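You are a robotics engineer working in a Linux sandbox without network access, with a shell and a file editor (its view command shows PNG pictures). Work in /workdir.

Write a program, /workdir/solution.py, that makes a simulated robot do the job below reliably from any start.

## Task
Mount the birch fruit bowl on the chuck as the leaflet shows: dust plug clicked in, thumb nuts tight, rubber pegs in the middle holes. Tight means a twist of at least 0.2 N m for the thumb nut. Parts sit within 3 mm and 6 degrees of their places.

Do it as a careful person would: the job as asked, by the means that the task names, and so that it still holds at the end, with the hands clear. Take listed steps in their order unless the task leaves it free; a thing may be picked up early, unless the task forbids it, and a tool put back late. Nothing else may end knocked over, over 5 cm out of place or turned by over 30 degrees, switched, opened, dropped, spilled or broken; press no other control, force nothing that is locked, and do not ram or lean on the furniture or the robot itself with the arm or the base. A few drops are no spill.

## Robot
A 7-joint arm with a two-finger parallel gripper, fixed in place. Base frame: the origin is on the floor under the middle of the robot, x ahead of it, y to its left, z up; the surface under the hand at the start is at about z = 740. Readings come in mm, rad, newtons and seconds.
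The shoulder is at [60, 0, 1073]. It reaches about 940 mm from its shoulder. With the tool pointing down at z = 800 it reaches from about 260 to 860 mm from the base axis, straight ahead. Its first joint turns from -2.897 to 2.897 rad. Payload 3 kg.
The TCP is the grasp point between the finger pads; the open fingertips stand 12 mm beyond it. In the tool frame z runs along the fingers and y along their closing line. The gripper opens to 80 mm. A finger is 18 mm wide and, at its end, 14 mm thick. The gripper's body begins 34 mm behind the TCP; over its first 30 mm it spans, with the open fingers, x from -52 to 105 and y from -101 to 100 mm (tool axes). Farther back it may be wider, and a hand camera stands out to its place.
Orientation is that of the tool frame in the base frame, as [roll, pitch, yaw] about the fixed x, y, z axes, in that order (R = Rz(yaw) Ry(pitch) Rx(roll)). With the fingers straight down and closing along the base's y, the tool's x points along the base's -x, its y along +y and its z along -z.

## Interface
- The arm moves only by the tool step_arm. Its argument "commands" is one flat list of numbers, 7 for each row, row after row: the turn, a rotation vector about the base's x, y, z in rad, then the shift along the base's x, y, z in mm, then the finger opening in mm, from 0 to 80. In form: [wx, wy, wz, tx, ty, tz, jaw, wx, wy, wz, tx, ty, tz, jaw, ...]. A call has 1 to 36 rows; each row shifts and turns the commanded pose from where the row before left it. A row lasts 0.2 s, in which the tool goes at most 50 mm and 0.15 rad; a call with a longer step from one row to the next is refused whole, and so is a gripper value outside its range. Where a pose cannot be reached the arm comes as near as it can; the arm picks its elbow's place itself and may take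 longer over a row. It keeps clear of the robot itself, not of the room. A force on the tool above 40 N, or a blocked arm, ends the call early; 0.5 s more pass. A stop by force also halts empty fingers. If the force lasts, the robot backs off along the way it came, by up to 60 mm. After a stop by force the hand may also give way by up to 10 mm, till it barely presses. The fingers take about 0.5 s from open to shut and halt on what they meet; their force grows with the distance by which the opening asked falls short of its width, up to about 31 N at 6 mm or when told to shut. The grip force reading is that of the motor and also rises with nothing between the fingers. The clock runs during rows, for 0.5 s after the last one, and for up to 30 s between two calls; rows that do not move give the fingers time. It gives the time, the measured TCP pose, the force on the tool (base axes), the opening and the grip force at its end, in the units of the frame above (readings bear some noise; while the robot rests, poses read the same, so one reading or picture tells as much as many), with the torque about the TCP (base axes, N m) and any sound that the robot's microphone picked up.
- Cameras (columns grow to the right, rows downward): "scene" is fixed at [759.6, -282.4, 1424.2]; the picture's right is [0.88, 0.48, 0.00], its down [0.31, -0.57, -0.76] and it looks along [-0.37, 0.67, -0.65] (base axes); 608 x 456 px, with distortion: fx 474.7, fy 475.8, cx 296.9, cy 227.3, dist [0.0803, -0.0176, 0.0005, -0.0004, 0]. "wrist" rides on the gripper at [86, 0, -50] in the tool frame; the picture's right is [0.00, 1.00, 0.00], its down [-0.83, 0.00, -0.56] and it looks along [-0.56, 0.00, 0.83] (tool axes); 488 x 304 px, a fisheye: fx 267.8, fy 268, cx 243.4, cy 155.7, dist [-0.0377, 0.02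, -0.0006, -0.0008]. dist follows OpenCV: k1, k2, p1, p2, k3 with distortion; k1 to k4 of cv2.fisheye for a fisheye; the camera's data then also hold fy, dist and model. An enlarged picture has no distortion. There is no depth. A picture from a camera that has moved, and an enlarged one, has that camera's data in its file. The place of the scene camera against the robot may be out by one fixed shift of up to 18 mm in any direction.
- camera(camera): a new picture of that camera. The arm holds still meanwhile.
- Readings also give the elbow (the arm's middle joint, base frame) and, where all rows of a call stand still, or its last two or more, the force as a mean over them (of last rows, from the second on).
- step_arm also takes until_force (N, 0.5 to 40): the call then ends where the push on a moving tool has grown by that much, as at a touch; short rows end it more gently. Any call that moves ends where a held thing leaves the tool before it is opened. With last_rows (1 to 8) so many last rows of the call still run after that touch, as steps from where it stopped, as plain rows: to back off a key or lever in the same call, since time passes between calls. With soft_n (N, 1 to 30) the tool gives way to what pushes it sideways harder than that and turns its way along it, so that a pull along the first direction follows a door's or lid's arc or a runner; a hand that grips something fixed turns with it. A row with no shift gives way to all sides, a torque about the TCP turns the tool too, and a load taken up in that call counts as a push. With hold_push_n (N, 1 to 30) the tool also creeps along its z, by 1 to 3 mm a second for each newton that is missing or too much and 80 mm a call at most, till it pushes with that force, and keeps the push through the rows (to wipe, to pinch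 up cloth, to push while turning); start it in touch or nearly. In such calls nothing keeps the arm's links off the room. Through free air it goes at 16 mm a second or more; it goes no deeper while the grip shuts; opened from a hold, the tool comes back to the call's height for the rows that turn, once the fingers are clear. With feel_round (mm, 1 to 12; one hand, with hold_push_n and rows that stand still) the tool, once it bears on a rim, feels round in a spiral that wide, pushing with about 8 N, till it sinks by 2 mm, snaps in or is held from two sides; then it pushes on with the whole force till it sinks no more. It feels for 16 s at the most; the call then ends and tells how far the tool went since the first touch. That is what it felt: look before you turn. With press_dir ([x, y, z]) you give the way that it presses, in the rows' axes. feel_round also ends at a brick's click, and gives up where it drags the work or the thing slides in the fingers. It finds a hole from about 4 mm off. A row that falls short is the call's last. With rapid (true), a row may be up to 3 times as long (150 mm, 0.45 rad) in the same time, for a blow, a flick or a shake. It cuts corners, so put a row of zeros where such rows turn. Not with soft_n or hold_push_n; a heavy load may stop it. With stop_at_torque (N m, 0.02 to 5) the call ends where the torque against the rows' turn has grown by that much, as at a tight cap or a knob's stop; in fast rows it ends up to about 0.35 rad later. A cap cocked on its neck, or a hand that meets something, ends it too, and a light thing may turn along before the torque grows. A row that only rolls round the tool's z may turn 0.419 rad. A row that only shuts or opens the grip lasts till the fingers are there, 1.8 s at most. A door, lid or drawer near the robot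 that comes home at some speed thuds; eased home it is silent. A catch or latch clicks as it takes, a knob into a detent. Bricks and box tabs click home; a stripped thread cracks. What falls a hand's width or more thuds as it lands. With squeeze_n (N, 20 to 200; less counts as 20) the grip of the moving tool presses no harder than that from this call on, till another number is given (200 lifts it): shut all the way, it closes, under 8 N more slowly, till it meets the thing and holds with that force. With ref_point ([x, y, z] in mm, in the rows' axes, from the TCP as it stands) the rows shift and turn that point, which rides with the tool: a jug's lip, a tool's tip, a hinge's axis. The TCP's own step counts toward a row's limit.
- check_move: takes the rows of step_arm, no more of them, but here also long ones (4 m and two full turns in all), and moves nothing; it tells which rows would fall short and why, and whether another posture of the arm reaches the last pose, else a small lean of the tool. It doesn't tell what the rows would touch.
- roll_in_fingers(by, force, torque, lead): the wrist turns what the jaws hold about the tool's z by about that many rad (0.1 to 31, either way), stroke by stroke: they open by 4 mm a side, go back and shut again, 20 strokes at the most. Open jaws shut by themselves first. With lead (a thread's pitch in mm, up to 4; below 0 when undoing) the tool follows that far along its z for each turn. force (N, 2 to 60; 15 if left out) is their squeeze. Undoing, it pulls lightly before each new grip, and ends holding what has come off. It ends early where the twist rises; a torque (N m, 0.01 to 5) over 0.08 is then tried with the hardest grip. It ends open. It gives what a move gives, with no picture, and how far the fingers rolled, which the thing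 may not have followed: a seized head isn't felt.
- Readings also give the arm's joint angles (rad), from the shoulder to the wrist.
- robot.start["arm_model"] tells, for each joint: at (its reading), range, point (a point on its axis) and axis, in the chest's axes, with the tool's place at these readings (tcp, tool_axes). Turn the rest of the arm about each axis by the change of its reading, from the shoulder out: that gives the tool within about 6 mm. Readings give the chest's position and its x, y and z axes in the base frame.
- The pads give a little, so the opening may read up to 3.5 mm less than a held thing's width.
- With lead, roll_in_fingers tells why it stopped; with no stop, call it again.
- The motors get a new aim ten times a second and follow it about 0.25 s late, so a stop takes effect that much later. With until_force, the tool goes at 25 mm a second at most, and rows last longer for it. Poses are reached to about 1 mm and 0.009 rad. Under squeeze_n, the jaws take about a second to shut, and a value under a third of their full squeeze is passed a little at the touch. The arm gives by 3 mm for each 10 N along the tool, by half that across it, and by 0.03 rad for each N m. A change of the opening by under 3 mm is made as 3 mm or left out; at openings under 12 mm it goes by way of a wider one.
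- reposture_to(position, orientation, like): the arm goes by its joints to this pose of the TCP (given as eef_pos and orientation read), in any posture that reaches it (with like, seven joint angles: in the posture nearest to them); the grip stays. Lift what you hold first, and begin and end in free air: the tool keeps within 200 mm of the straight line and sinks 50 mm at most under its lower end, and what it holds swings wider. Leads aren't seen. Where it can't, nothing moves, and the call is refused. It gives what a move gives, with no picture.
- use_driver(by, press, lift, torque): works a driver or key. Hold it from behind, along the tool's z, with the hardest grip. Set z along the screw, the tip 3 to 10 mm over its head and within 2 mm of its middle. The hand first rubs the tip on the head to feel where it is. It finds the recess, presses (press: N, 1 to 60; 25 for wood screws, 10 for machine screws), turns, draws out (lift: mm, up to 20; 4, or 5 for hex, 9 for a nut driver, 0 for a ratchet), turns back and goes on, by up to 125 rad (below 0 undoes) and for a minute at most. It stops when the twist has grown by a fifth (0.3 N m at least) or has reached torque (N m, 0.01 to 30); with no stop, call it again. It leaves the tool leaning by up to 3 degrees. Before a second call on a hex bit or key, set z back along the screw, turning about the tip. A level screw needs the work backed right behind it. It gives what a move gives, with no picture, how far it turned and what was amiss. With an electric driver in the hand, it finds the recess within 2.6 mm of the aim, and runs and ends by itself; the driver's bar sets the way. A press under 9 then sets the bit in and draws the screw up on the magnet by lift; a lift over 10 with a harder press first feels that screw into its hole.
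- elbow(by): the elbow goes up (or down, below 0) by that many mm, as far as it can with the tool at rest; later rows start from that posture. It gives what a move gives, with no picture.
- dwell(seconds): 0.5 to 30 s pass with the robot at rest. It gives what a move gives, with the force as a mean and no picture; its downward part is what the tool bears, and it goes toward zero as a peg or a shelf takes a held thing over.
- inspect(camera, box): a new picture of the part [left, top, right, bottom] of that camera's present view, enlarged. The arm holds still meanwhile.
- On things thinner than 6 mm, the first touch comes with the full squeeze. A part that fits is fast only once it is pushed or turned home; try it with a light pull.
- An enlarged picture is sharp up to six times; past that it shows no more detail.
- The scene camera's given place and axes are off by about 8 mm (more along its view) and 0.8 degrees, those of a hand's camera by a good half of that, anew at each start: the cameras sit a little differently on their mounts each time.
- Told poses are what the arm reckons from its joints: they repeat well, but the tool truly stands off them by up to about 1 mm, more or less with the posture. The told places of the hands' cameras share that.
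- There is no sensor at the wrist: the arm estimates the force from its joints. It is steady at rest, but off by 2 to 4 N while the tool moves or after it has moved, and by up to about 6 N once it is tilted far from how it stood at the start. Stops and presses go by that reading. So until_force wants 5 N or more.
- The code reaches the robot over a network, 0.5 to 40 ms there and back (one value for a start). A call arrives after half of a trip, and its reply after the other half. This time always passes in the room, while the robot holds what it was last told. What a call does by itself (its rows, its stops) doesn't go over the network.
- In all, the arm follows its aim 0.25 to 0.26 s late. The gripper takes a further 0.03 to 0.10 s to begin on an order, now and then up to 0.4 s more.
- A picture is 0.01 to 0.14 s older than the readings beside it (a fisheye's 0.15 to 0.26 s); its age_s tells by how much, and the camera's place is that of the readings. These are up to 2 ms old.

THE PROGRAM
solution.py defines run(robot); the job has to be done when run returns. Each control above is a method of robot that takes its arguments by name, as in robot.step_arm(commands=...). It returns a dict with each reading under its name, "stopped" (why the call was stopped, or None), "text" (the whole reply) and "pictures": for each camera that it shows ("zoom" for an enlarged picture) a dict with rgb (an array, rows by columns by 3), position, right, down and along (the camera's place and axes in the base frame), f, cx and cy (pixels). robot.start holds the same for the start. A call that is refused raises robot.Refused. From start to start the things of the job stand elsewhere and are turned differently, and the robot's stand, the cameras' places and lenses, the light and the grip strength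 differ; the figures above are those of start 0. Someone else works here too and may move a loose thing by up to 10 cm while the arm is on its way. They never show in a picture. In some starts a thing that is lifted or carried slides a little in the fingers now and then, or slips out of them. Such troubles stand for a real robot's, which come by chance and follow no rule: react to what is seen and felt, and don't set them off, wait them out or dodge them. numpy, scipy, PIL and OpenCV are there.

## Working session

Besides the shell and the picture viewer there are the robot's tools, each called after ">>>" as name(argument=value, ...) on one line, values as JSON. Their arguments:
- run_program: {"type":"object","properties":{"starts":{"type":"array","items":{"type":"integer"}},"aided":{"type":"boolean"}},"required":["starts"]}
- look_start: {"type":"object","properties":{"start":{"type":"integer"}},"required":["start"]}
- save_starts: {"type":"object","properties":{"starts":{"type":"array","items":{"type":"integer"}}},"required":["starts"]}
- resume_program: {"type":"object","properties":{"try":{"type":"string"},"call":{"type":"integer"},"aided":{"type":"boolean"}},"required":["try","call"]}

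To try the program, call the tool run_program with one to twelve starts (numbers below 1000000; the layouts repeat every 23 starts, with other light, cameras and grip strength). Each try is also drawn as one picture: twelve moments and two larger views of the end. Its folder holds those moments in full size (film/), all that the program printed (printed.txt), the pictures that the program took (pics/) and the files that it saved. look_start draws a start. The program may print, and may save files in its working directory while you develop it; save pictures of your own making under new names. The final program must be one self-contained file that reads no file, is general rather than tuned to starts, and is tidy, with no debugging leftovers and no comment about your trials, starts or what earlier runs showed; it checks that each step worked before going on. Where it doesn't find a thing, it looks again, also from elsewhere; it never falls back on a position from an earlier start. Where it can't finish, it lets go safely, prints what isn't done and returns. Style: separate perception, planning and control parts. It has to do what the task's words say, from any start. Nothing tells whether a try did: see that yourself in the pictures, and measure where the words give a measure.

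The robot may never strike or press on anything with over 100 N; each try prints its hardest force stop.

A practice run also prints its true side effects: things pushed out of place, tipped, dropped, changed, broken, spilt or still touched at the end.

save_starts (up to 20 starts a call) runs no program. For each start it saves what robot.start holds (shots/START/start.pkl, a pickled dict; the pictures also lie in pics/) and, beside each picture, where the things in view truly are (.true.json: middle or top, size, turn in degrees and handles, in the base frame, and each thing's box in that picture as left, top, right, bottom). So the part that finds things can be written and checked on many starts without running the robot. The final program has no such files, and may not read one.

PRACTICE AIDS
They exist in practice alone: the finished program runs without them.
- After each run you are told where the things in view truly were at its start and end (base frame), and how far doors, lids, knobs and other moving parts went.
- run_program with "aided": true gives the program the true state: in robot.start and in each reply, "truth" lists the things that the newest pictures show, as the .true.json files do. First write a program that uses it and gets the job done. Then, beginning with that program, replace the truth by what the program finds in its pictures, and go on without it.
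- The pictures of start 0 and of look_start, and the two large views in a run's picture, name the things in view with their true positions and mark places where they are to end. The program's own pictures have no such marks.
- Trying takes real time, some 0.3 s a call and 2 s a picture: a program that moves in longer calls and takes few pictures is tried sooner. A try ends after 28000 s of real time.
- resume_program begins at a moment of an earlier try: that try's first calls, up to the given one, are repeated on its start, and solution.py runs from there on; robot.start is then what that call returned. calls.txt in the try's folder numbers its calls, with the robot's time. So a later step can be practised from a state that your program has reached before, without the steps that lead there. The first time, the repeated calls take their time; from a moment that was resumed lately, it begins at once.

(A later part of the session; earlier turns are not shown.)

View /workdir/tmp/m.png

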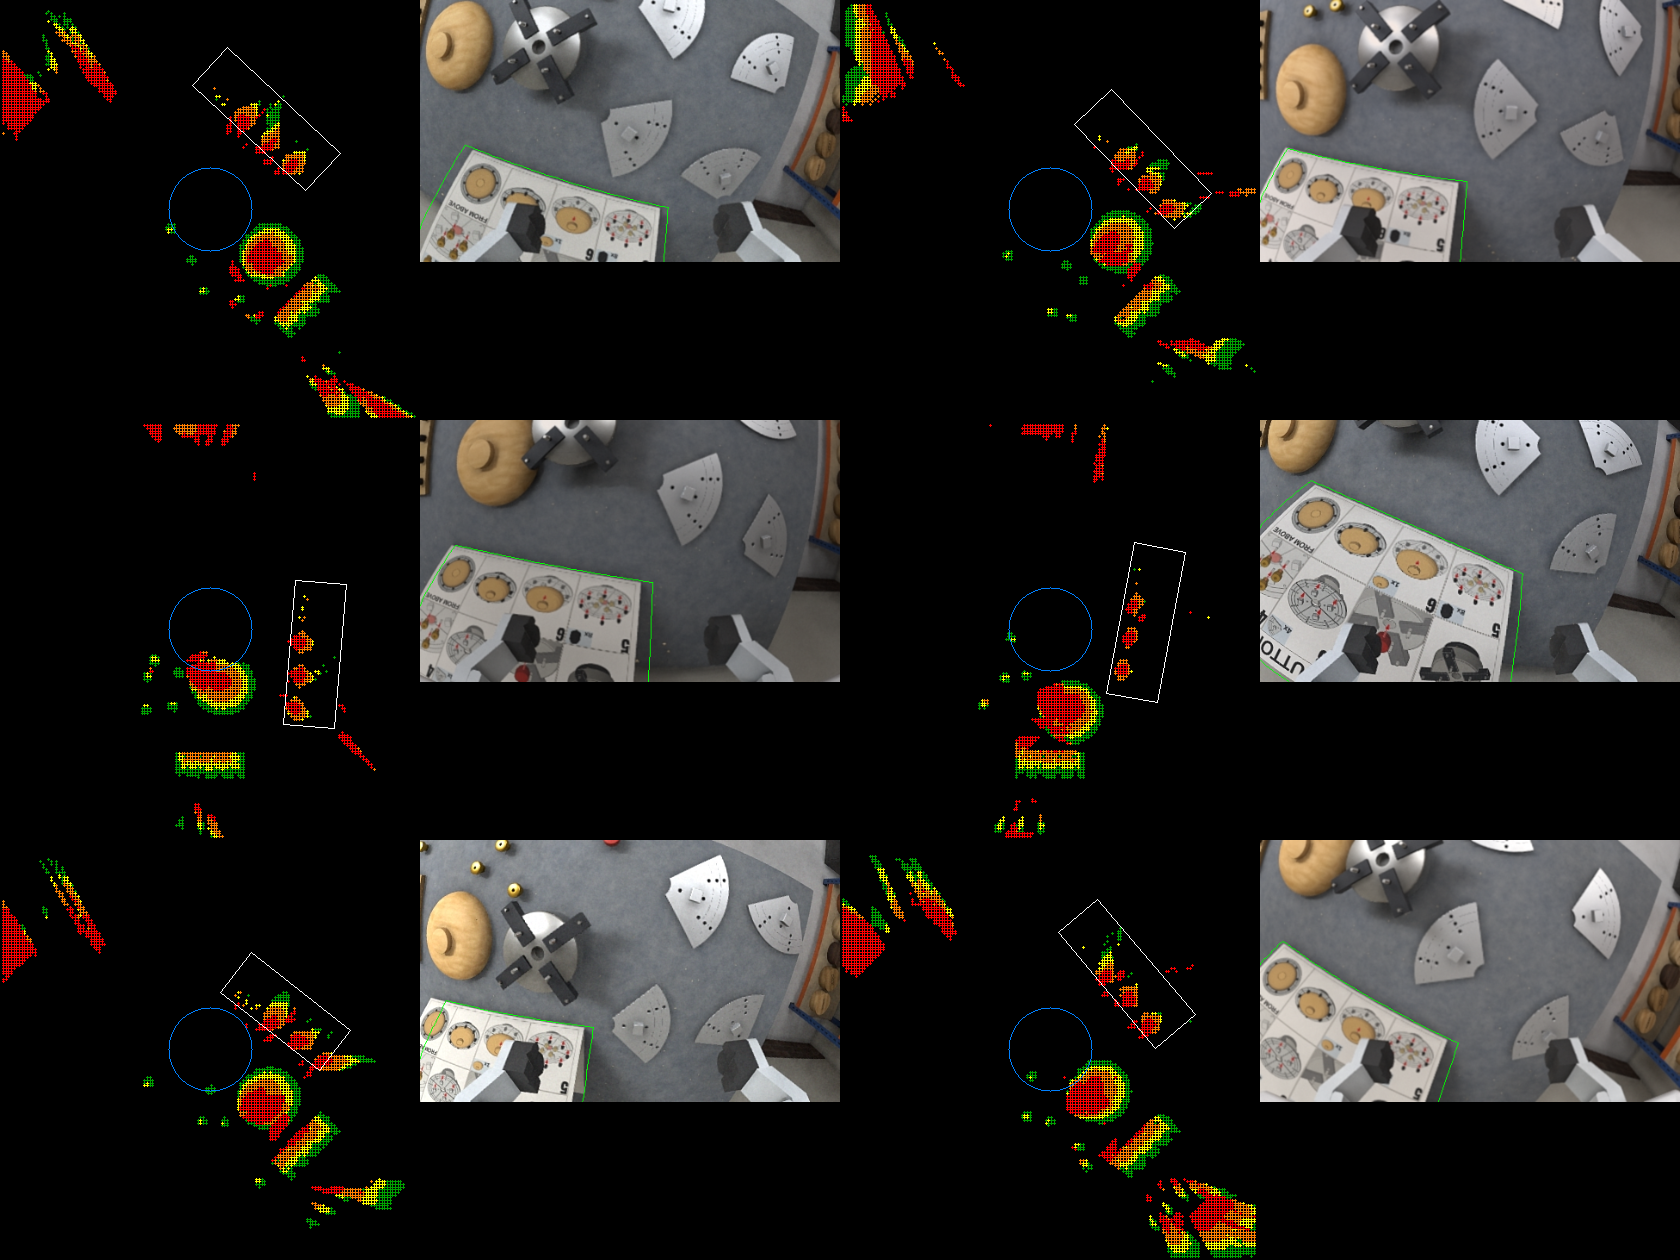

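```bash
cd /workdir && ls && cat build.sh && cat src/00_head.py src/10_base.py src/30_view.py
```

```text
__pycache__
an.py
build.sh
dev.py
devlib.py
geo1.py
geo2.py
geo3.py
geo4.py
pics
prog.py
runs
shots
solution.py
src
start0
t_cal.py
t_det.py
t_obs.py
tmp
tr.sh
#!/bin/bash
cd /workdir; first=1; : > prog.py
for f in src/*.py; do [ $first = 1 ] || echo >> prog.py; first=0; cat $f >> prog.py; done
python3 - <<'P'
s=open('/workdir/prog.py').read().rstrip()+'\n'; open('/workdir/prog.py','w').write(s)
P
python3 -c "import prog"
"""Mounts the fruit bowl in the chuck's button jaws, in the order of the leaflet."""

import collections
import copy
import dataclasses
import itertools

import cv2
import numpy as np
from scipy.spatial.transform import Rotation

FAINTEST_EDGE = 2.5

WORK_RADIUS = 1000.0
BENCH_RADIUS = 620.0
SHOULDER = np.array([60.0, 0.0, 1073.0])
ARM_FOLDED, ARM_STRETCHED = 225.0, 705.0
WRIST_BACK, WRIST_ASIDE = 207.0, 88.0
WRIST_MIDDLE, WRIST_SWING = 0.785, 2.55
WRIST_PLAY = 0.013
# ============================================================================
# Geometry
# ============================================================================

UP = np.array([0.0, 0.0, 1.0])
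FINGERS_DOWN = np.diag([-1.0, 1.0, -1.0])


def wrap(angle, period=2 * np.pi):
    return (angle + period / 2) % period - period / 2


def unit(vector):
    return vector / np.maximum(np.linalg.norm(vector, axis=-1, keepdims=True), 1e-9)


def turn(rotvec):
    return Rotation.from_rotvec(rotvec).as_matrix()


def polar(radius, angle, z=0.0):
    radius, angle, z = np.broadcast_arrays(radius, angle, z)
    return np.stack([radius * np.cos(angle), radius * np.sin(angle), z], axis=-1).astype(float)


def lattice(xs, ys=None):
    """A level grid of points, indexed by row (y) and column (x)."""
    return np.stack(np.broadcast_arrays(xs[None], (xs if ys is None else ys)[:, None], 0.0), axis=-1)


def bearing(vector):
    return float(np.arctan2(vector[1], vector[0]))


def apart(a, b):
    """Level distance between points."""
    return np.linalg.norm((np.asarray(a) - np.asarray(b))[..., :2], axis=-1)


class Pose:
    """A rigid placement: position p in mm and rotation matrix R."""

    def __init__(self, p=(0.0, 0.0, 0.0), R=np.eye(3)):
        self.p, self.R = np.array(p, float), np.array(R, float)

    @classmethod
    def level(cls, p, yaw=0.0):
        return cls(p, turn(UP * yaw))

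    @classmethod
    def tool(cls, p, heading, pitch=0.0):
        """Fingers down, the camera looking along heading; pitch tips its view downward."""
        return cls(p, turn(UP * heading) @ turn([0.0, pitch, 0.0]) @ FINGERS_DOWN)

    def __matmul__(self, other):
        return Pose(self.p + self.R @ other.p, self.R @ other.R)

    def __call__(self, points):
        return np.asarray(points, float) @ self.R.T + self.p

    def inverse(self):
        return Pose(-self.R.T @ self.p, self.R.T)

    def moved(self, shift, rotvec=(0.0, 0.0, 0.0)):
        """Shifted, and turned about its own origin, both in the outer axes."""
        return Pose(self.p + shift, turn(rotvec) @ self.R)

    def raised(self, height):
        return Pose(self.p + UP * height, self.R)

    def turn_to(self, other):
        return Rotation.from_matrix(other.R @ self.R.T).as_rotvec()

    @property
    def yaw(self):
        return bearing(self.R[:, 0])

    @property
    def heading(self):
        return wrap(bearing(self.R[:, 1]) - np.pi / 2)

    @property
    def lean(self):
        return float(np.arccos(np.clip(self.R[2, 2], -1.0, 1.0)))

# ============================================================================
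# Perception: pictures and outline fitting
# ============================================================================

class View:
    """A picture, the place and lens of its camera, and the solids known to stand in its way."""

    def __init__(self, picture, mount=Pose(), blockers=()):
        self.blockers = list(blockers)
        self.rgb = np.asarray(picture["rgb"], np.float32)
        axes = np.column_stack([picture["right"], picture["down"], picture["along"]])
        self.told = Pose(picture["position"], Rotation.from_matrix(axes).as_matrix())
        self.camera = self.told @ mount
        self.focal = np.array([picture["f"], picture.get("fy", picture["f"])], float)
        self.centre = np.array([picture["cx"], picture["cy"]], float)
        self.model = picture.get("model")
        self.dist = np.array(picture.get("dist", ()), float)
        self.signals = {}

    def remounted(self, mount):
        view = copy.copy(self)
        view.camera = self.told @ mount
        return view

    def _fisheye_gain(self, angle):
        return np.polyval([*self.dist[::-1], 1.0], angle ** 2)

    def project(self, points):
        local = (np.asarray(points, float) - self.camera.p) @ self.camera.R
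        if self.model == "fisheye":
            angle = np.arctan2(np.linalg.norm(local[..., :2], axis=-1, keepdims=True), local[..., 2:])
            angle = np.minimum(angle, 1.6)
            flat = unit(local[..., :2]) * angle * self._fisheye_gain(angle)
        else:
            flat = local[..., :2] / np.maximum(local[..., 2:], 1e-3)
            if self.model is not None:
                k1, k2, p1, p2, k3 = self.dist
                x, y = flat[..., 0], flat[..., 1]
                r2 = np.minimum(x * x + y * y, 1.2)
                gain = 1 + r2 * (k1 + r2 * (k2 + r2 * k3))
                flat = np.stack([x * gain + 2 * p1 * x * y + p2 * (r2 + 2 * x * x),
                                 y * gain + 2 * p2 * x * y + p1 * (r2 + 2 * y * y)], axis=-1)
        return np.clip(flat * self.focal + self.centre, -1e4, 1e4)

    def hulls(self, solids):
        return [cv2.convexHull(self.project(solid).astype(np.float32)) for solid in solids]

    def unblocked(self, blockers=()):
        """An image that is 1 where no known solid stands in the way."""
        free = np.ones(self.rgb.shape[:2], np.float32)
        for hull in self.hulls([*self.blockers, *blockers]):
            cv2.fillConvexPoly(free, hull.astype(np.int32), 0.0)
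        return free

    def sees(self, pixels, margin=2.0):
        size = np.array(self.rgb.shape[1::-1])
        return np.all((pixels >= margin) & (pixels <= size - 1 - margin), axis=-1)

    def mm_per_pixel(self, points):
        offset = np.asarray(points, float) - self.camera.p
        if self.model == "fisheye":
            return np.linalg.norm(offset, axis=-1) / self.focal[0]
        return np.maximum(offset @ self.camera.R[:, 2], 1.0) / self.focal[0]

    def signal(self, weights):
        """A slightly smoothed mix of the colour channels."""
        if weights not in self.signals:
            self.signals[weights] = cv2.GaussianBlur(self.rgb @ np.float32(weights), (0, 0), 0.8)
        return self.signals[weights]

    def sample(self, image, pixels):
        pixels = np.asarray(pixels, np.float32)
        grid = pixels if pixels.ndim == 3 else pixels[None]
        values = cv2.remap(image, grid[..., 0], grid[..., 1], cv2.INTER_LINEAR,
                           borderMode=cv2.BORDER_REPLICATE)
        return values if pixels.ndim == 3 else values[0]


class Shape:
    """What a part looks like: a union of convex solids, and level rims.

    The part stands out from its surroundings in the colour mix `signal`. Of
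    the solids' outline only the stretch between the heights `span` is used.
    Each rim is a closed, anticlockwise loop of points with a sign: +1 if the
    signal is higher inside it, -1 if it is lower.
    """

    def __init__(self, signal, solids=(), rims=(), span=(-np.inf, np.inf), spacing=1.0):
        self.signal, self.solids, self.rims = signal, solids, rims
        self.span, self.spacing = span, spacing

    def outline(self, view, pose):
        """Points of the part's visible edges, and the picture direction in which the signal falls."""
        points, normals = [np.zeros((0, 3))], [np.zeros((0, 2))]
        hulls = view.hulls(map(pose, self.solids))
        for index, solid in enumerate(self.solids):
            order = cv2.convexHull(view.project(pose(solid)).astype(np.float32), returnPoints=False)
            loop, normal = self._along(view, pose, solid[order.ravel()])
            keep = (loop[:, 2] >= self.span[0]) & (loop[:, 2] <= self.span[1])
            keep &= ~covered(view.project(pose(loop)) + normal, hulls[:index] + hulls[index + 1:])
            points.append(loop[keep])
            normals.append(normal[keep])
        for rim, sign in self.rims:
            loop, normal = self._along(view, pose, rim)
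            keep = ~covered(view.project(pose(loop)), [] if self.span[0] < np.inf else hulls)
            points.append(loop[keep])
            normals.append(sign * normal[keep])
        return np.concatenate(points), np.concatenate(normals)

    def _along(self, view, pose, corners):
        """Evenly spaced points of a closed loop, with outward normals in the picture."""
        ring = np.vstack([corners, corners[:1]])
        length = np.r_[0.0, np.cumsum(np.linalg.norm(np.diff(ring, axis=0), axis=1))]
        marks = np.arange(self.spacing / 2, length[-1], self.spacing)

        def at(distance):
            return np.column_stack([np.interp(distance % length[-1], length, axis) for axis in ring.T])

        tangent = unit(view.project(pose(at(marks + 0.3))) - view.project(pose(at(marks - 0.3))))
        area = cv2.contourArea(view.project(pose(corners)).astype(np.float32), True)
        return at(marks), np.sign(area) * np.column_stack([tangent[:, 1], -tangent[:, 0]])


def covered(pixels, hulls):
    """Which pixels lie inside any of the convex polygons."""
    hidden = np.zeros(len(pixels), bool)
    for hull in hulls:
        corners = hull.reshape(-1, 2)
        sides = np.roll(corners, -1, axis=0) - corners
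        offset = pixels[:, None] - corners
        cross = sides[:, 0] * offset[..., 1] - sides[:, 1] * offset[..., 0]
        hidden |= np.all(cross >= 0, axis=1) | np.all(cross <= 0, axis=1)
    return hidden


class Edges:
    """Where the edges of a shape are found in one view, searched for `reach` mm about a pose."""

    def __init__(self, view, shape, pose, reach, blockers=()):
        points, normals = shape.outline(view, pose)
        pixels = view.project(pose(points))
        usable = view.sees(pixels, 4.0) & ~covered(pixels, view.hulls([*view.blockers, *blockers]))
        self.view, self.shown = view, float(usable.sum()) / max(len(usable), 1)
        self.expected = int(usable.sum())
        points, normals, pixels = points[usable], normals[usable], pixels[usable]
        scale = view.mm_per_pixel(pose(points))
        found, offset = np.zeros(len(points), bool), np.zeros(len(points))
        if len(points):
            found, offset = self._steepest(view.signal(shape.signal), pixels, normals,
                                           max(reach / np.median(scale), 2.0))
        self.points, self.normals, self.scale = points[found], normals[found], scale[found]
        self.pixels = (pixels + offset[:, None] * normals)[found]

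    def _steepest(self, image, pixels, normals, reach):
        steps = np.arange(-np.ceil(reach) - 1.5, np.ceil(reach) + 1.6, 0.5)
        along = np.column_stack([-normals[:, 1], normals[:, 0]])
        line = pixels[:, None] + steps[None, :, None] * normals[:, None]
        profile = np.mean([self.view.sample(image, line + side * along[:, None]) for side in (-1, 0, 1)], axis=0)
        fall = profile[:, :-2] - profile[:, 2:]
        peak = (fall[:, 1:-1] >= fall[:, :-2]) & (fall[:, 1:-1] > fall[:, 2:])
        merit = np.where(peak, fall[:, 1:-1], 0.0) * (1 - 0.4 * (steps[2:-2] / steps[-1]) ** 2)
        best, rows = merit.argmax(axis=1), np.arange(len(pixels))
        left, top, right = (fall[rows, best + k] for k in range(3))
        nudge = 0.25 * (left - right) / np.minimum(left - 2 * top + right, -1e-6)
        return merit[rows, best] > FAINTEST_EDGE, steps[best + 2] + np.clip(nudge, -0.25, 0.25)

    def misfit(self, pose, view=None):
        """Distance in mm between each edge found and the shape's edge at this pose."""
        pixels = (view or self.view).project(pose(self.points))
        return np.sum((pixels - self.pixels) * self.normals, axis=1) * self.scale

    def support(self, pose):
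        """The share of the edges in view that lie where this pose has them."""
        close = np.abs(self.misfit(pose)) < np.maximum(0.35, 0.9 * self.scale)
        return float(close.sum()) / max(self.expected, 12)


def robust_solve(misfit, spread, tolerance, start=None):
    """Gauss-Newton that discounts outliers; `spread` is each parameter's likely size."""
    spread = np.asarray(spread, float)
    x = np.zeros(len(spread)) if start is None else np.array(start, float)
    for _ in range(6):
        residual = misfit(x)
        slopes = np.column_stack([(misfit(x + 1e-3 * step) - residual) * 1e3 for step in np.diag(spread)])
        weight = 1 / (tolerance ** 2 + residual ** 2) * tolerance ** 2 / (tolerance ** 2 + residual ** 2) / 4
        normal = slopes.T @ (slopes * weight[:, None]) + np.eye(len(x))
        change = -np.linalg.solve(normal, slopes.T @ (weight * residual) + x / spread)
        x += change * spread
        if np.abs(slopes @ change).max(initial=0.0) < 0.01:
            break
    return x


Fit = collections.namedtuple("Fit", "pose support shown")


def fit_shape(view, shape, guess, spread, reach, blockers=()):
    """Refines a pose. `spread` gives the likely shift along and turn about the guess's x, y and z."""
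    spread = np.asarray(spread, float)
    free = np.flatnonzero(spread)

    def placed(x):
        change = np.zeros(6)
        change[free] = x
        return guess @ Pose(change[:3], turn(change[3:]))

    x = np.zeros(len(free))
    for width in [*np.geomspace(max(reach, 0.8), 0.8, 2 + int(reach > 1.5) + int(reach > 4) * 2), 0.6]:
        edges = Edges(view, shape, placed(x), width, blockers)
        if len(edges.points) < 8:
            return Fit(guess, 0.0, edges.shown)
        tolerance = max(0.4 * width, 0.5 * np.median(edges.scale))
        x = robust_solve(lambda x: edges.misfit(placed(x)), spread[free], tolerance, x)
    return Fit(placed(x), edges.support(placed(x)), edges.shown)
```

```bash
cd /workdir && cat src/40_parts.py src/45_find.py
```

```text
# ============================================================================
# Perception: the parts of the kit (mm; z = 0 where a part rests)
# ============================================================================

def ring(radius, z, centre=(0.0, 0.0), count=48):
    return polar(radius, np.arange(count) * 2 * np.pi / count, z) + [centre[0], centre[1], 0.0]


def lathe(*profile, count=48):
    return np.concatenate([ring(radius, z, count=count) for radius, z in profile])


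def box(xs, ys, zs):
    return np.array(list(itertools.product(xs, ys, zs)), float)


def sector(inner, outer, z, inset=1.0):
    def arc(radius, count):
        half = np.pi / 4 - np.arcsin(inset / radius)
        return polar(radius, np.linspace(-half, half, count), z)
    return np.vstack([arc(outer, 40), arc(inner, 10)[::-1]])


BRIGHT, DARK = (0.33, 0.34, 0.33), (-0.5, -0.4, -0.1)
RED, YELLOW = (1.0, -0.7, -0.3), (0.7, 0.3, -1.0)

WOOD = ((0.35, 0.9), 0.25)

LEAFLET_HEIGHT, LEAFLET_BORDER = 310.0, 35.0
JAW_HEIGHT = 82.0           # top of the jaws over the table; the chuck's z = 0
BORE_TOP = -4.0
STUD_RADIUS, STUD_TOP = 38.0, 23.0
PLATE_TOP, PLATE_RADIUS = 8.0, 126.6
LUG = np.array([64.8, 0.0, 21.0])
PEG_RING = 103.9
QUARTERS = np.arange(4) * np.pi / 2
PLATE_HOLES = np.vstack([[STUD_RADIUS, 0, 0], [81.3, 0, 0],
                         *(polar([88.8, PEG_RING, 118.0], side * np.pi / 8) for side in (-1, 1))])

CHUCK = Shape(DARK, [Pose.level((0, 0, 0), a)(box((20.15, 88.15), (-11.95, 11.95), (BORE_TOP, 0))) for a in QUARTERS],
              span=(-0.01, 1.0), spacing=1.5)
PLUG = Shape(RED, [lathe((10.0, 0), (10.0, 8.4)), lathe((13.25, 8.4), (14.1, 9.2), (14.1, 24.4), (13.75, 25.2), (12.95, 25.6))],
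             spacing=0.7)
NUT = Shape(YELLOW, [lathe((8.0, 0), (8.0, 14.1)), lathe((12.8, 14.1), (12.8, 24.1), (12.1, 24.8), (10.8, 25.4))],
            spacing=0.7)
PEG = Shape(DARK, [lathe((8.55, 0), (8.55, 13.1), (6.45, 18.65), (5.85, 19.25))], spacing=0.5)
BOWL = Shape(YELLOW, [lathe((94.7, 0), (94.8, 4), (93.9, 10), (91.8, 17), (86.9, 25), (80, 33), (69, 40), (53, 46), count=96),
                      lathe((25, 45), (25, 64))], spacing=2.5)
PLATE = Shape(BRIGHT, rims=[(ring(3.1, PLATE_TOP, hole, 24), -1) for hole in PLATE_HOLES]
              + [(sector(21.0, PLATE_RADIUS, PLATE_TOP), 1)], spacing=1.0)
LUG_SOLID = box((55.4, 74.2), (-10.5, 10.5), (PLATE_TOP, LUG[2]))



@dataclasses.dataclass(eq=False)
class Kind:
    name: str
    count: int
    shape: Shape
    colour: object
    radius: float
    waist: float
    stands_on: float = 0.0


PLUGS = Kind("dust plug", 1, PLUG, lambda plan: plan.tint((-0.5, 0.22), 0.35), 14.1, 20.0)
PLATES = Kind("jaw plate", 4, PLATE, None, 60.0, PLATE_TOP)
NUTS = Kind("thumb nut", 4, NUT, lambda plan: plan.tint((0.45, 1.0), 0.58), 12.8, 19.0)
PEGS = Kind("rubber peg", 8, PEG, lambda plan: 0.33 * (plan.black() - plan.tint(*WOOD)), 8.5, 10.0, 15.0)
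BOWLS = Kind("fruit bowl", 1, BOWL, lambda plan: plan.tint(*WOOD), 94.0, 15.0)
KINDS = (PLUGS, PLATES, NUTS, PEGS, BOWLS)


def fingers(opening):
    """The fingers as convex solids in the tool frame."""
    inner = opening / 2
    return [solid * [1, side, 1] for side in (-1, 1) for solid in (
        box((-9, 9), (inner, inner + 14), (-12, 12)),
        np.vstack([box((-10, 10), (inner + 3, inner + 16), (-8,)), box((-11, 11), (inner + 3, inner + 34), (-34,))]))]
# ============================================================================
# Perception: finding things
# ============================================================================

class PlanView:
    """A picture redrawn as if seen from straight above, true for things at one height."""

    def __init__(self, view, height, scale, blockers=(), about=SHOULDER, radius=WORK_RADIUS):
        def shows(points):
            steep = unit(view.camera.p - points)[..., 2] > 0.4
            return view.sees(view.project(points)) & steep & (apart(points, about) < radius)

        coarse = lattice(np.arange(-radius, radius, 20.0)) + [about[0], about[1], height]
        shown = coarse[shows(coarse)] if shows(coarse).any() else coarse[0, :1]
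        self.origin, self.scale = shown.min(axis=0) - [20.0, 20.0, 0.0], scale
        points = self.origin + lattice(*(np.arange(0.0, span + 40.0, scale) for span in np.ptp(shown, axis=0)[:2]))
        pixels = view.project(points)
        self.valid = shows(points) & (view.sample(view.unblocked(blockers), pixels) > 0.99)
        self.rgb = view.sample(view.rgb, pixels)

    def tint(self, hues, least_saturation):
        """Where the colour is warm; a hue of 0 is red and of 1 yellow."""
        red, green, blue = np.moveaxis(self.rgb, -1, 0)
        hue = (green - blue) / np.maximum(red - blue, 1.0)
        return 1.0 * ((red - blue > least_saturation * red + 5) & (hue > hues[0]) & (hue < hues[1]))

    def black(self):
        shade = self.shade()
        return (shade < np.nan_to_num(self.mean_over(shade, np.ones((41, 41)))) - 0.45) * (1 - self.tint((-1, 2), 0.4))

    def shade(self):
        return np.log(self.rgb.mean(axis=-1) + 12)

    def mean_over(self, image, stencil):
        """The image's mean under the stencil, wherever at least a third of that is in view; else NaN."""
        stencil = np.float32(stencil) / stencil.sum()
        total, share = (cv2.filter2D(np.float32(layer), -1, stencil, borderType=cv2.BORDER_CONSTANT)
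                        for layer in (image * self.valid, self.valid))
        return np.where(share > 0.33, total / np.maximum(share, 0.33), np.nan)

    def contrast(self, image, inside, outside):
        return np.nan_to_num(self.mean_over(image, inside) - self.mean_over(image, outside))

    def stencil_points(self, radius):
        count = np.ceil(radius / self.scale)
        return lattice(np.arange(-count, count + 1) * self.scale)

    def peaks(self, scores, least, spacing, count):
        """The highest peaks in a stack of score maps, each as (place, index of its map)."""
        best, which = np.max(scores, axis=0), np.argmax(scores, axis=0)
        found = []
        while len(found) < count and best.max() > least:
            row, column = np.unravel_index(best.argmax(), best.shape)
            found.append((self.origin + [column * self.scale, row * self.scale, 0.0], which[row, column]))
            cv2.circle(best, (int(column), int(row)), int(spacing / self.scale), 0.0, -1)
        return found


def find_chuck(view, height, **region):
    """Fits of the chuck at the places that show a dark cross of its size, the best first."""
    plan = PlanView(view, height, 3.0, **region)
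    grid, shade = plan.stencil_points(100.0), plan.shade()
    yaws, scores = np.radians(np.arange(0, 90, 5)), []
    for yaw in yaws:
        arms = []
        for angle in QUARTERS:
            along, across, _ = np.moveaxis(grid @ turn(UP * (yaw + angle)), -1, 0)
            span = (along > 28) & (along < 86)
            arms.append(plan.contrast(shade, span & (abs(abs(across) - 20) < 7), span & (abs(across) < 11)))
        scores.append(np.clip(arms, -0.3, 0.6).mean(axis=0) + np.clip(np.min(arms, axis=0), -0.3, 0.3))
    fits = [fit_shape(view, CHUCK, Pose.level(place, yaws[index]), [8, 8, 8, 0, 0, 0.1], 6.0)
            for place, index in plan.peaks(scores, 0.15, 40.0, 5)]
    return sorted((fit for fit in fits if fit.shown > 0.6), key=lambda fit: -fit.support)


def calibrate(views, chuck):
    """The hand camera's error of mounting and the chuck's pose that best explain views from several sides."""
    edges = []
    for view in views:
        for fit in find_chuck(view, chuck.p[2], about=chuck.p, radius=150.0)[:1]:
            guess = Pose.level(fit.pose.p, chuck.yaw + wrap(fit.pose.yaw - chuck.yaw, np.pi / 2))
            fit = fit_shape(view, CHUCK, guess, [5, 5, 5, 0.015, 0.015, 0.02], 2.0)
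            if fit.support > 0.6:
                edges.append(Edges(view, CHUCK, fit.pose, 0.8))
    if len(edges) < 5:
        return None

    def unpack(x):
        return Pose(x[:3], turn(x[3:6])), chuck.moved(x[6:9], UP * x[9])

    def misfit(x):
        mount, pose = unpack(x)
        return np.concatenate([found.misfit(pose, found.view.remounted(mount)) for found in edges])

    x = None
    for tolerance in (15.0, 3.0, 0.8):
        x = robust_solve(misfit, [5, 5, 5, 0.015, 0.015, 0.015, 20, 20, 20, 0.1], tolerance, x)
    return unpack(x) if np.median(np.abs(misfit(x))) < 0.8 else None


def plate_guesses(view, height, blockers, **region):
    """Poses at which the picture shows a light sector of a plate's size."""
    plan = PlanView(view, height + PLATE_TOP, 3.0, blockers, **region)
    grid, shade = plan.stencil_points(108.0), plan.shade()
    yaws, scores = np.radians(np.arange(0, 360, 10)), []
    for yaw in yaws:
        x, y, _ = np.moveaxis(grid @ turn(UP * yaw) + LUG, -1, 0)
        depths = np.array([(x - y) / np.sqrt(2) - 1, (x + y) / np.sqrt(2) - 1, PLATE_RADIUS - np.hypot(x, y)])
        sides = []
        for side in range(3):
            beside = (np.delete(depths, side, axis=0).min(axis=0) > 8) & (np.hypot(x, y) > 25)
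            sides.append(plan.contrast(shade, beside & (abs(depths[side] - 7) < 5), beside & (abs(depths[side] + 7) < 5)))
        scores.append(np.tanh(np.array(sides) / 0.3).mean(axis=0))
    return [Pose.level(place - UP * PLATE_TOP, yaws[index]) @ Pose(-LUG * [1, 1, 0])
            for place, index in plan.peaks(scores, 0.25, 40.0, 6)]


def round_guesses(view, kind, height, blockers, **region):
    """Poses at which the picture shows a patch of the kind's colour and size."""
    plan = PlanView(view, height + kind.waist, max(1.5, kind.radius / 25), blockers, **region)
    distance = np.linalg.norm(plan.stencil_points(1.8 * kind.radius), axis=-1) / kind.radius
    score = plan.contrast(kind.colour(plan), distance < 0.9, (distance > 1.2) & (distance < 1.8))
    return [Pose(place - UP * kind.waist) for place, _ in plan.peaks([score], 0.35, 2 * kind.radius, kind.count + 4)]


def refit(view, kind, guess, reach, blockers=()):
    """Fits a part that stands level at the guess's height."""
    if kind is PLATES:
        return fit_shape(view, PLATE, guess, [reach, reach, 0, 0, 0, reach / 60], reach, [*blockers, guess(LUG_SOLID)])
    return fit_shape(view, kind.shape, guess, [reach, reach, 0, 0, 0, 0], reach, blockers)


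def find_parts(view, kind, table, blockers=(), **region):
    """Fits of the upright parts of one kind that the picture shows."""
    height = table + kind.stands_on
    guesses = (plate_guesses(view, height, blockers, **region) if kind is PLATES
               else round_guesses(view, kind, height, blockers, **region))
    fits = [refit(view, kind, guess, np.clip(kind.radius / 3, 4.0, 9.0), blockers) for guess in guesses]
    return [fit for fit in fits if fit.support > 0.45 and fit.shown > 0.5]


def triangulate(first, second):
    """The points in space of the features that two undistorted pictures share."""
    sift, rays, descriptors = cv2.SIFT_create(), [], []
    for view in (first, second):
        grey = np.uint8(view.rgb.mean(axis=-1))
        keys, described = sift.detectAndCompute(grey, np.uint8(view.unblocked()))
        if len(keys) < 2:
            return np.zeros((0, 3))
        flat = (np.array([key.pt for key in keys]) - view.centre) / view.focal
        rays.append(unit(np.column_stack([flat, np.ones(len(flat))])) @ view.camera.R.T)
        descriptors.append(described)
    points = []
    for best, rival in cv2.BFMatcher().knnMatch(*descriptors, k=2):
        lines = np.column_stack([rays[0][best.queryIdx], -rays[1][best.trainIdx]])
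        baseline = second.camera.p - first.camera.p
        depths = np.linalg.lstsq(lines, baseline, rcond=None)[0]
        if best.distance < 0.85 * rival.distance and np.linalg.norm(lines @ depths - baseline) < 4.0:
            points.append(first.camera.p + depths[0] * lines[:, 0])
    return np.reshape(points, (-1, 3))


def find_leaflet(views, table):
    """The corners of the printed board that leans behind the chuck, or None."""
    points = np.vstack([triangulate(*pair) for pair in itertools.combinations(views, 2)])
    points = points[(points[:, 2] > table + 15) & (apart(points, SHOULDER) < 1300)]
    if len(points) < 20:
        return None
    trios = points[np.random.default_rng(0).integers(len(points), size=(600, 3))]
    normals = unit(np.cross(trios[:, 1] - trios[:, 0], trios[:, 2] - trios[:, 0]))
    on_plane = np.abs(np.einsum("tk,tpk->tp", normals, points - trios[:, :1])) < 4.0
    on_plane[(np.abs(normals[:, 2]) > 0.85) | (np.linalg.norm(normals, axis=1) < 0.5)] = False
    points = points[on_plane[on_plane.sum(axis=1).argmax()]]
    if len(points) < 20:
        return None
    middle = points.mean(axis=0)
    normal = np.linalg.svd(points - middle, full_matrices=False)[2][2]
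    across = unit(np.cross(UP, normal))
    slope = np.cross(normal, across)
    sides = np.percentile((points - middle) @ across, [1, 99]) + [-LEAFLET_BORDER, LEAFLET_BORDER]
    foot = (table - middle[2]) / slope[2]
    return middle + box(sides, (foot, foot + LEAFLET_HEIGHT), (0.0,))[:, :2] @ [across, slope]


def find_clutter(views, table, about):
    """Points above the table that look coloured in every picture that shows them, and in two at least."""
    points = np.concatenate([lattice(np.arange(-BENCH_RADIUS, BENCH_RADIUS, 8.0)).reshape(-1, 3) + [*about[:2], table + height]
                             for height in np.arange(12.0, 130.0, 10.0)])
    votes = np.zeros(len(points))
    for view in views:
        pixels = view.project(points)
        seen = view.sees(pixels)
        spread = np.ptp(view.rgb / np.median(view.rgb, axis=(0, 1)), axis=-1)
        coloured = cv2.dilate(np.uint8(spread > 0.3 * view.rgb.mean(axis=-1) / np.median(view.rgb) + 0.03), np.ones((3, 3)))
        columns, rows = np.where(seen[:, None], pixels, 0).round().astype(int).T
        seen &= view.unblocked()[rows, columns] > 0
        votes += seen
        kept = ~seen | (coloured[rows, columns] > 0)
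        points, votes = points[kept], votes[kept]
    return points[votes >= 2]
```

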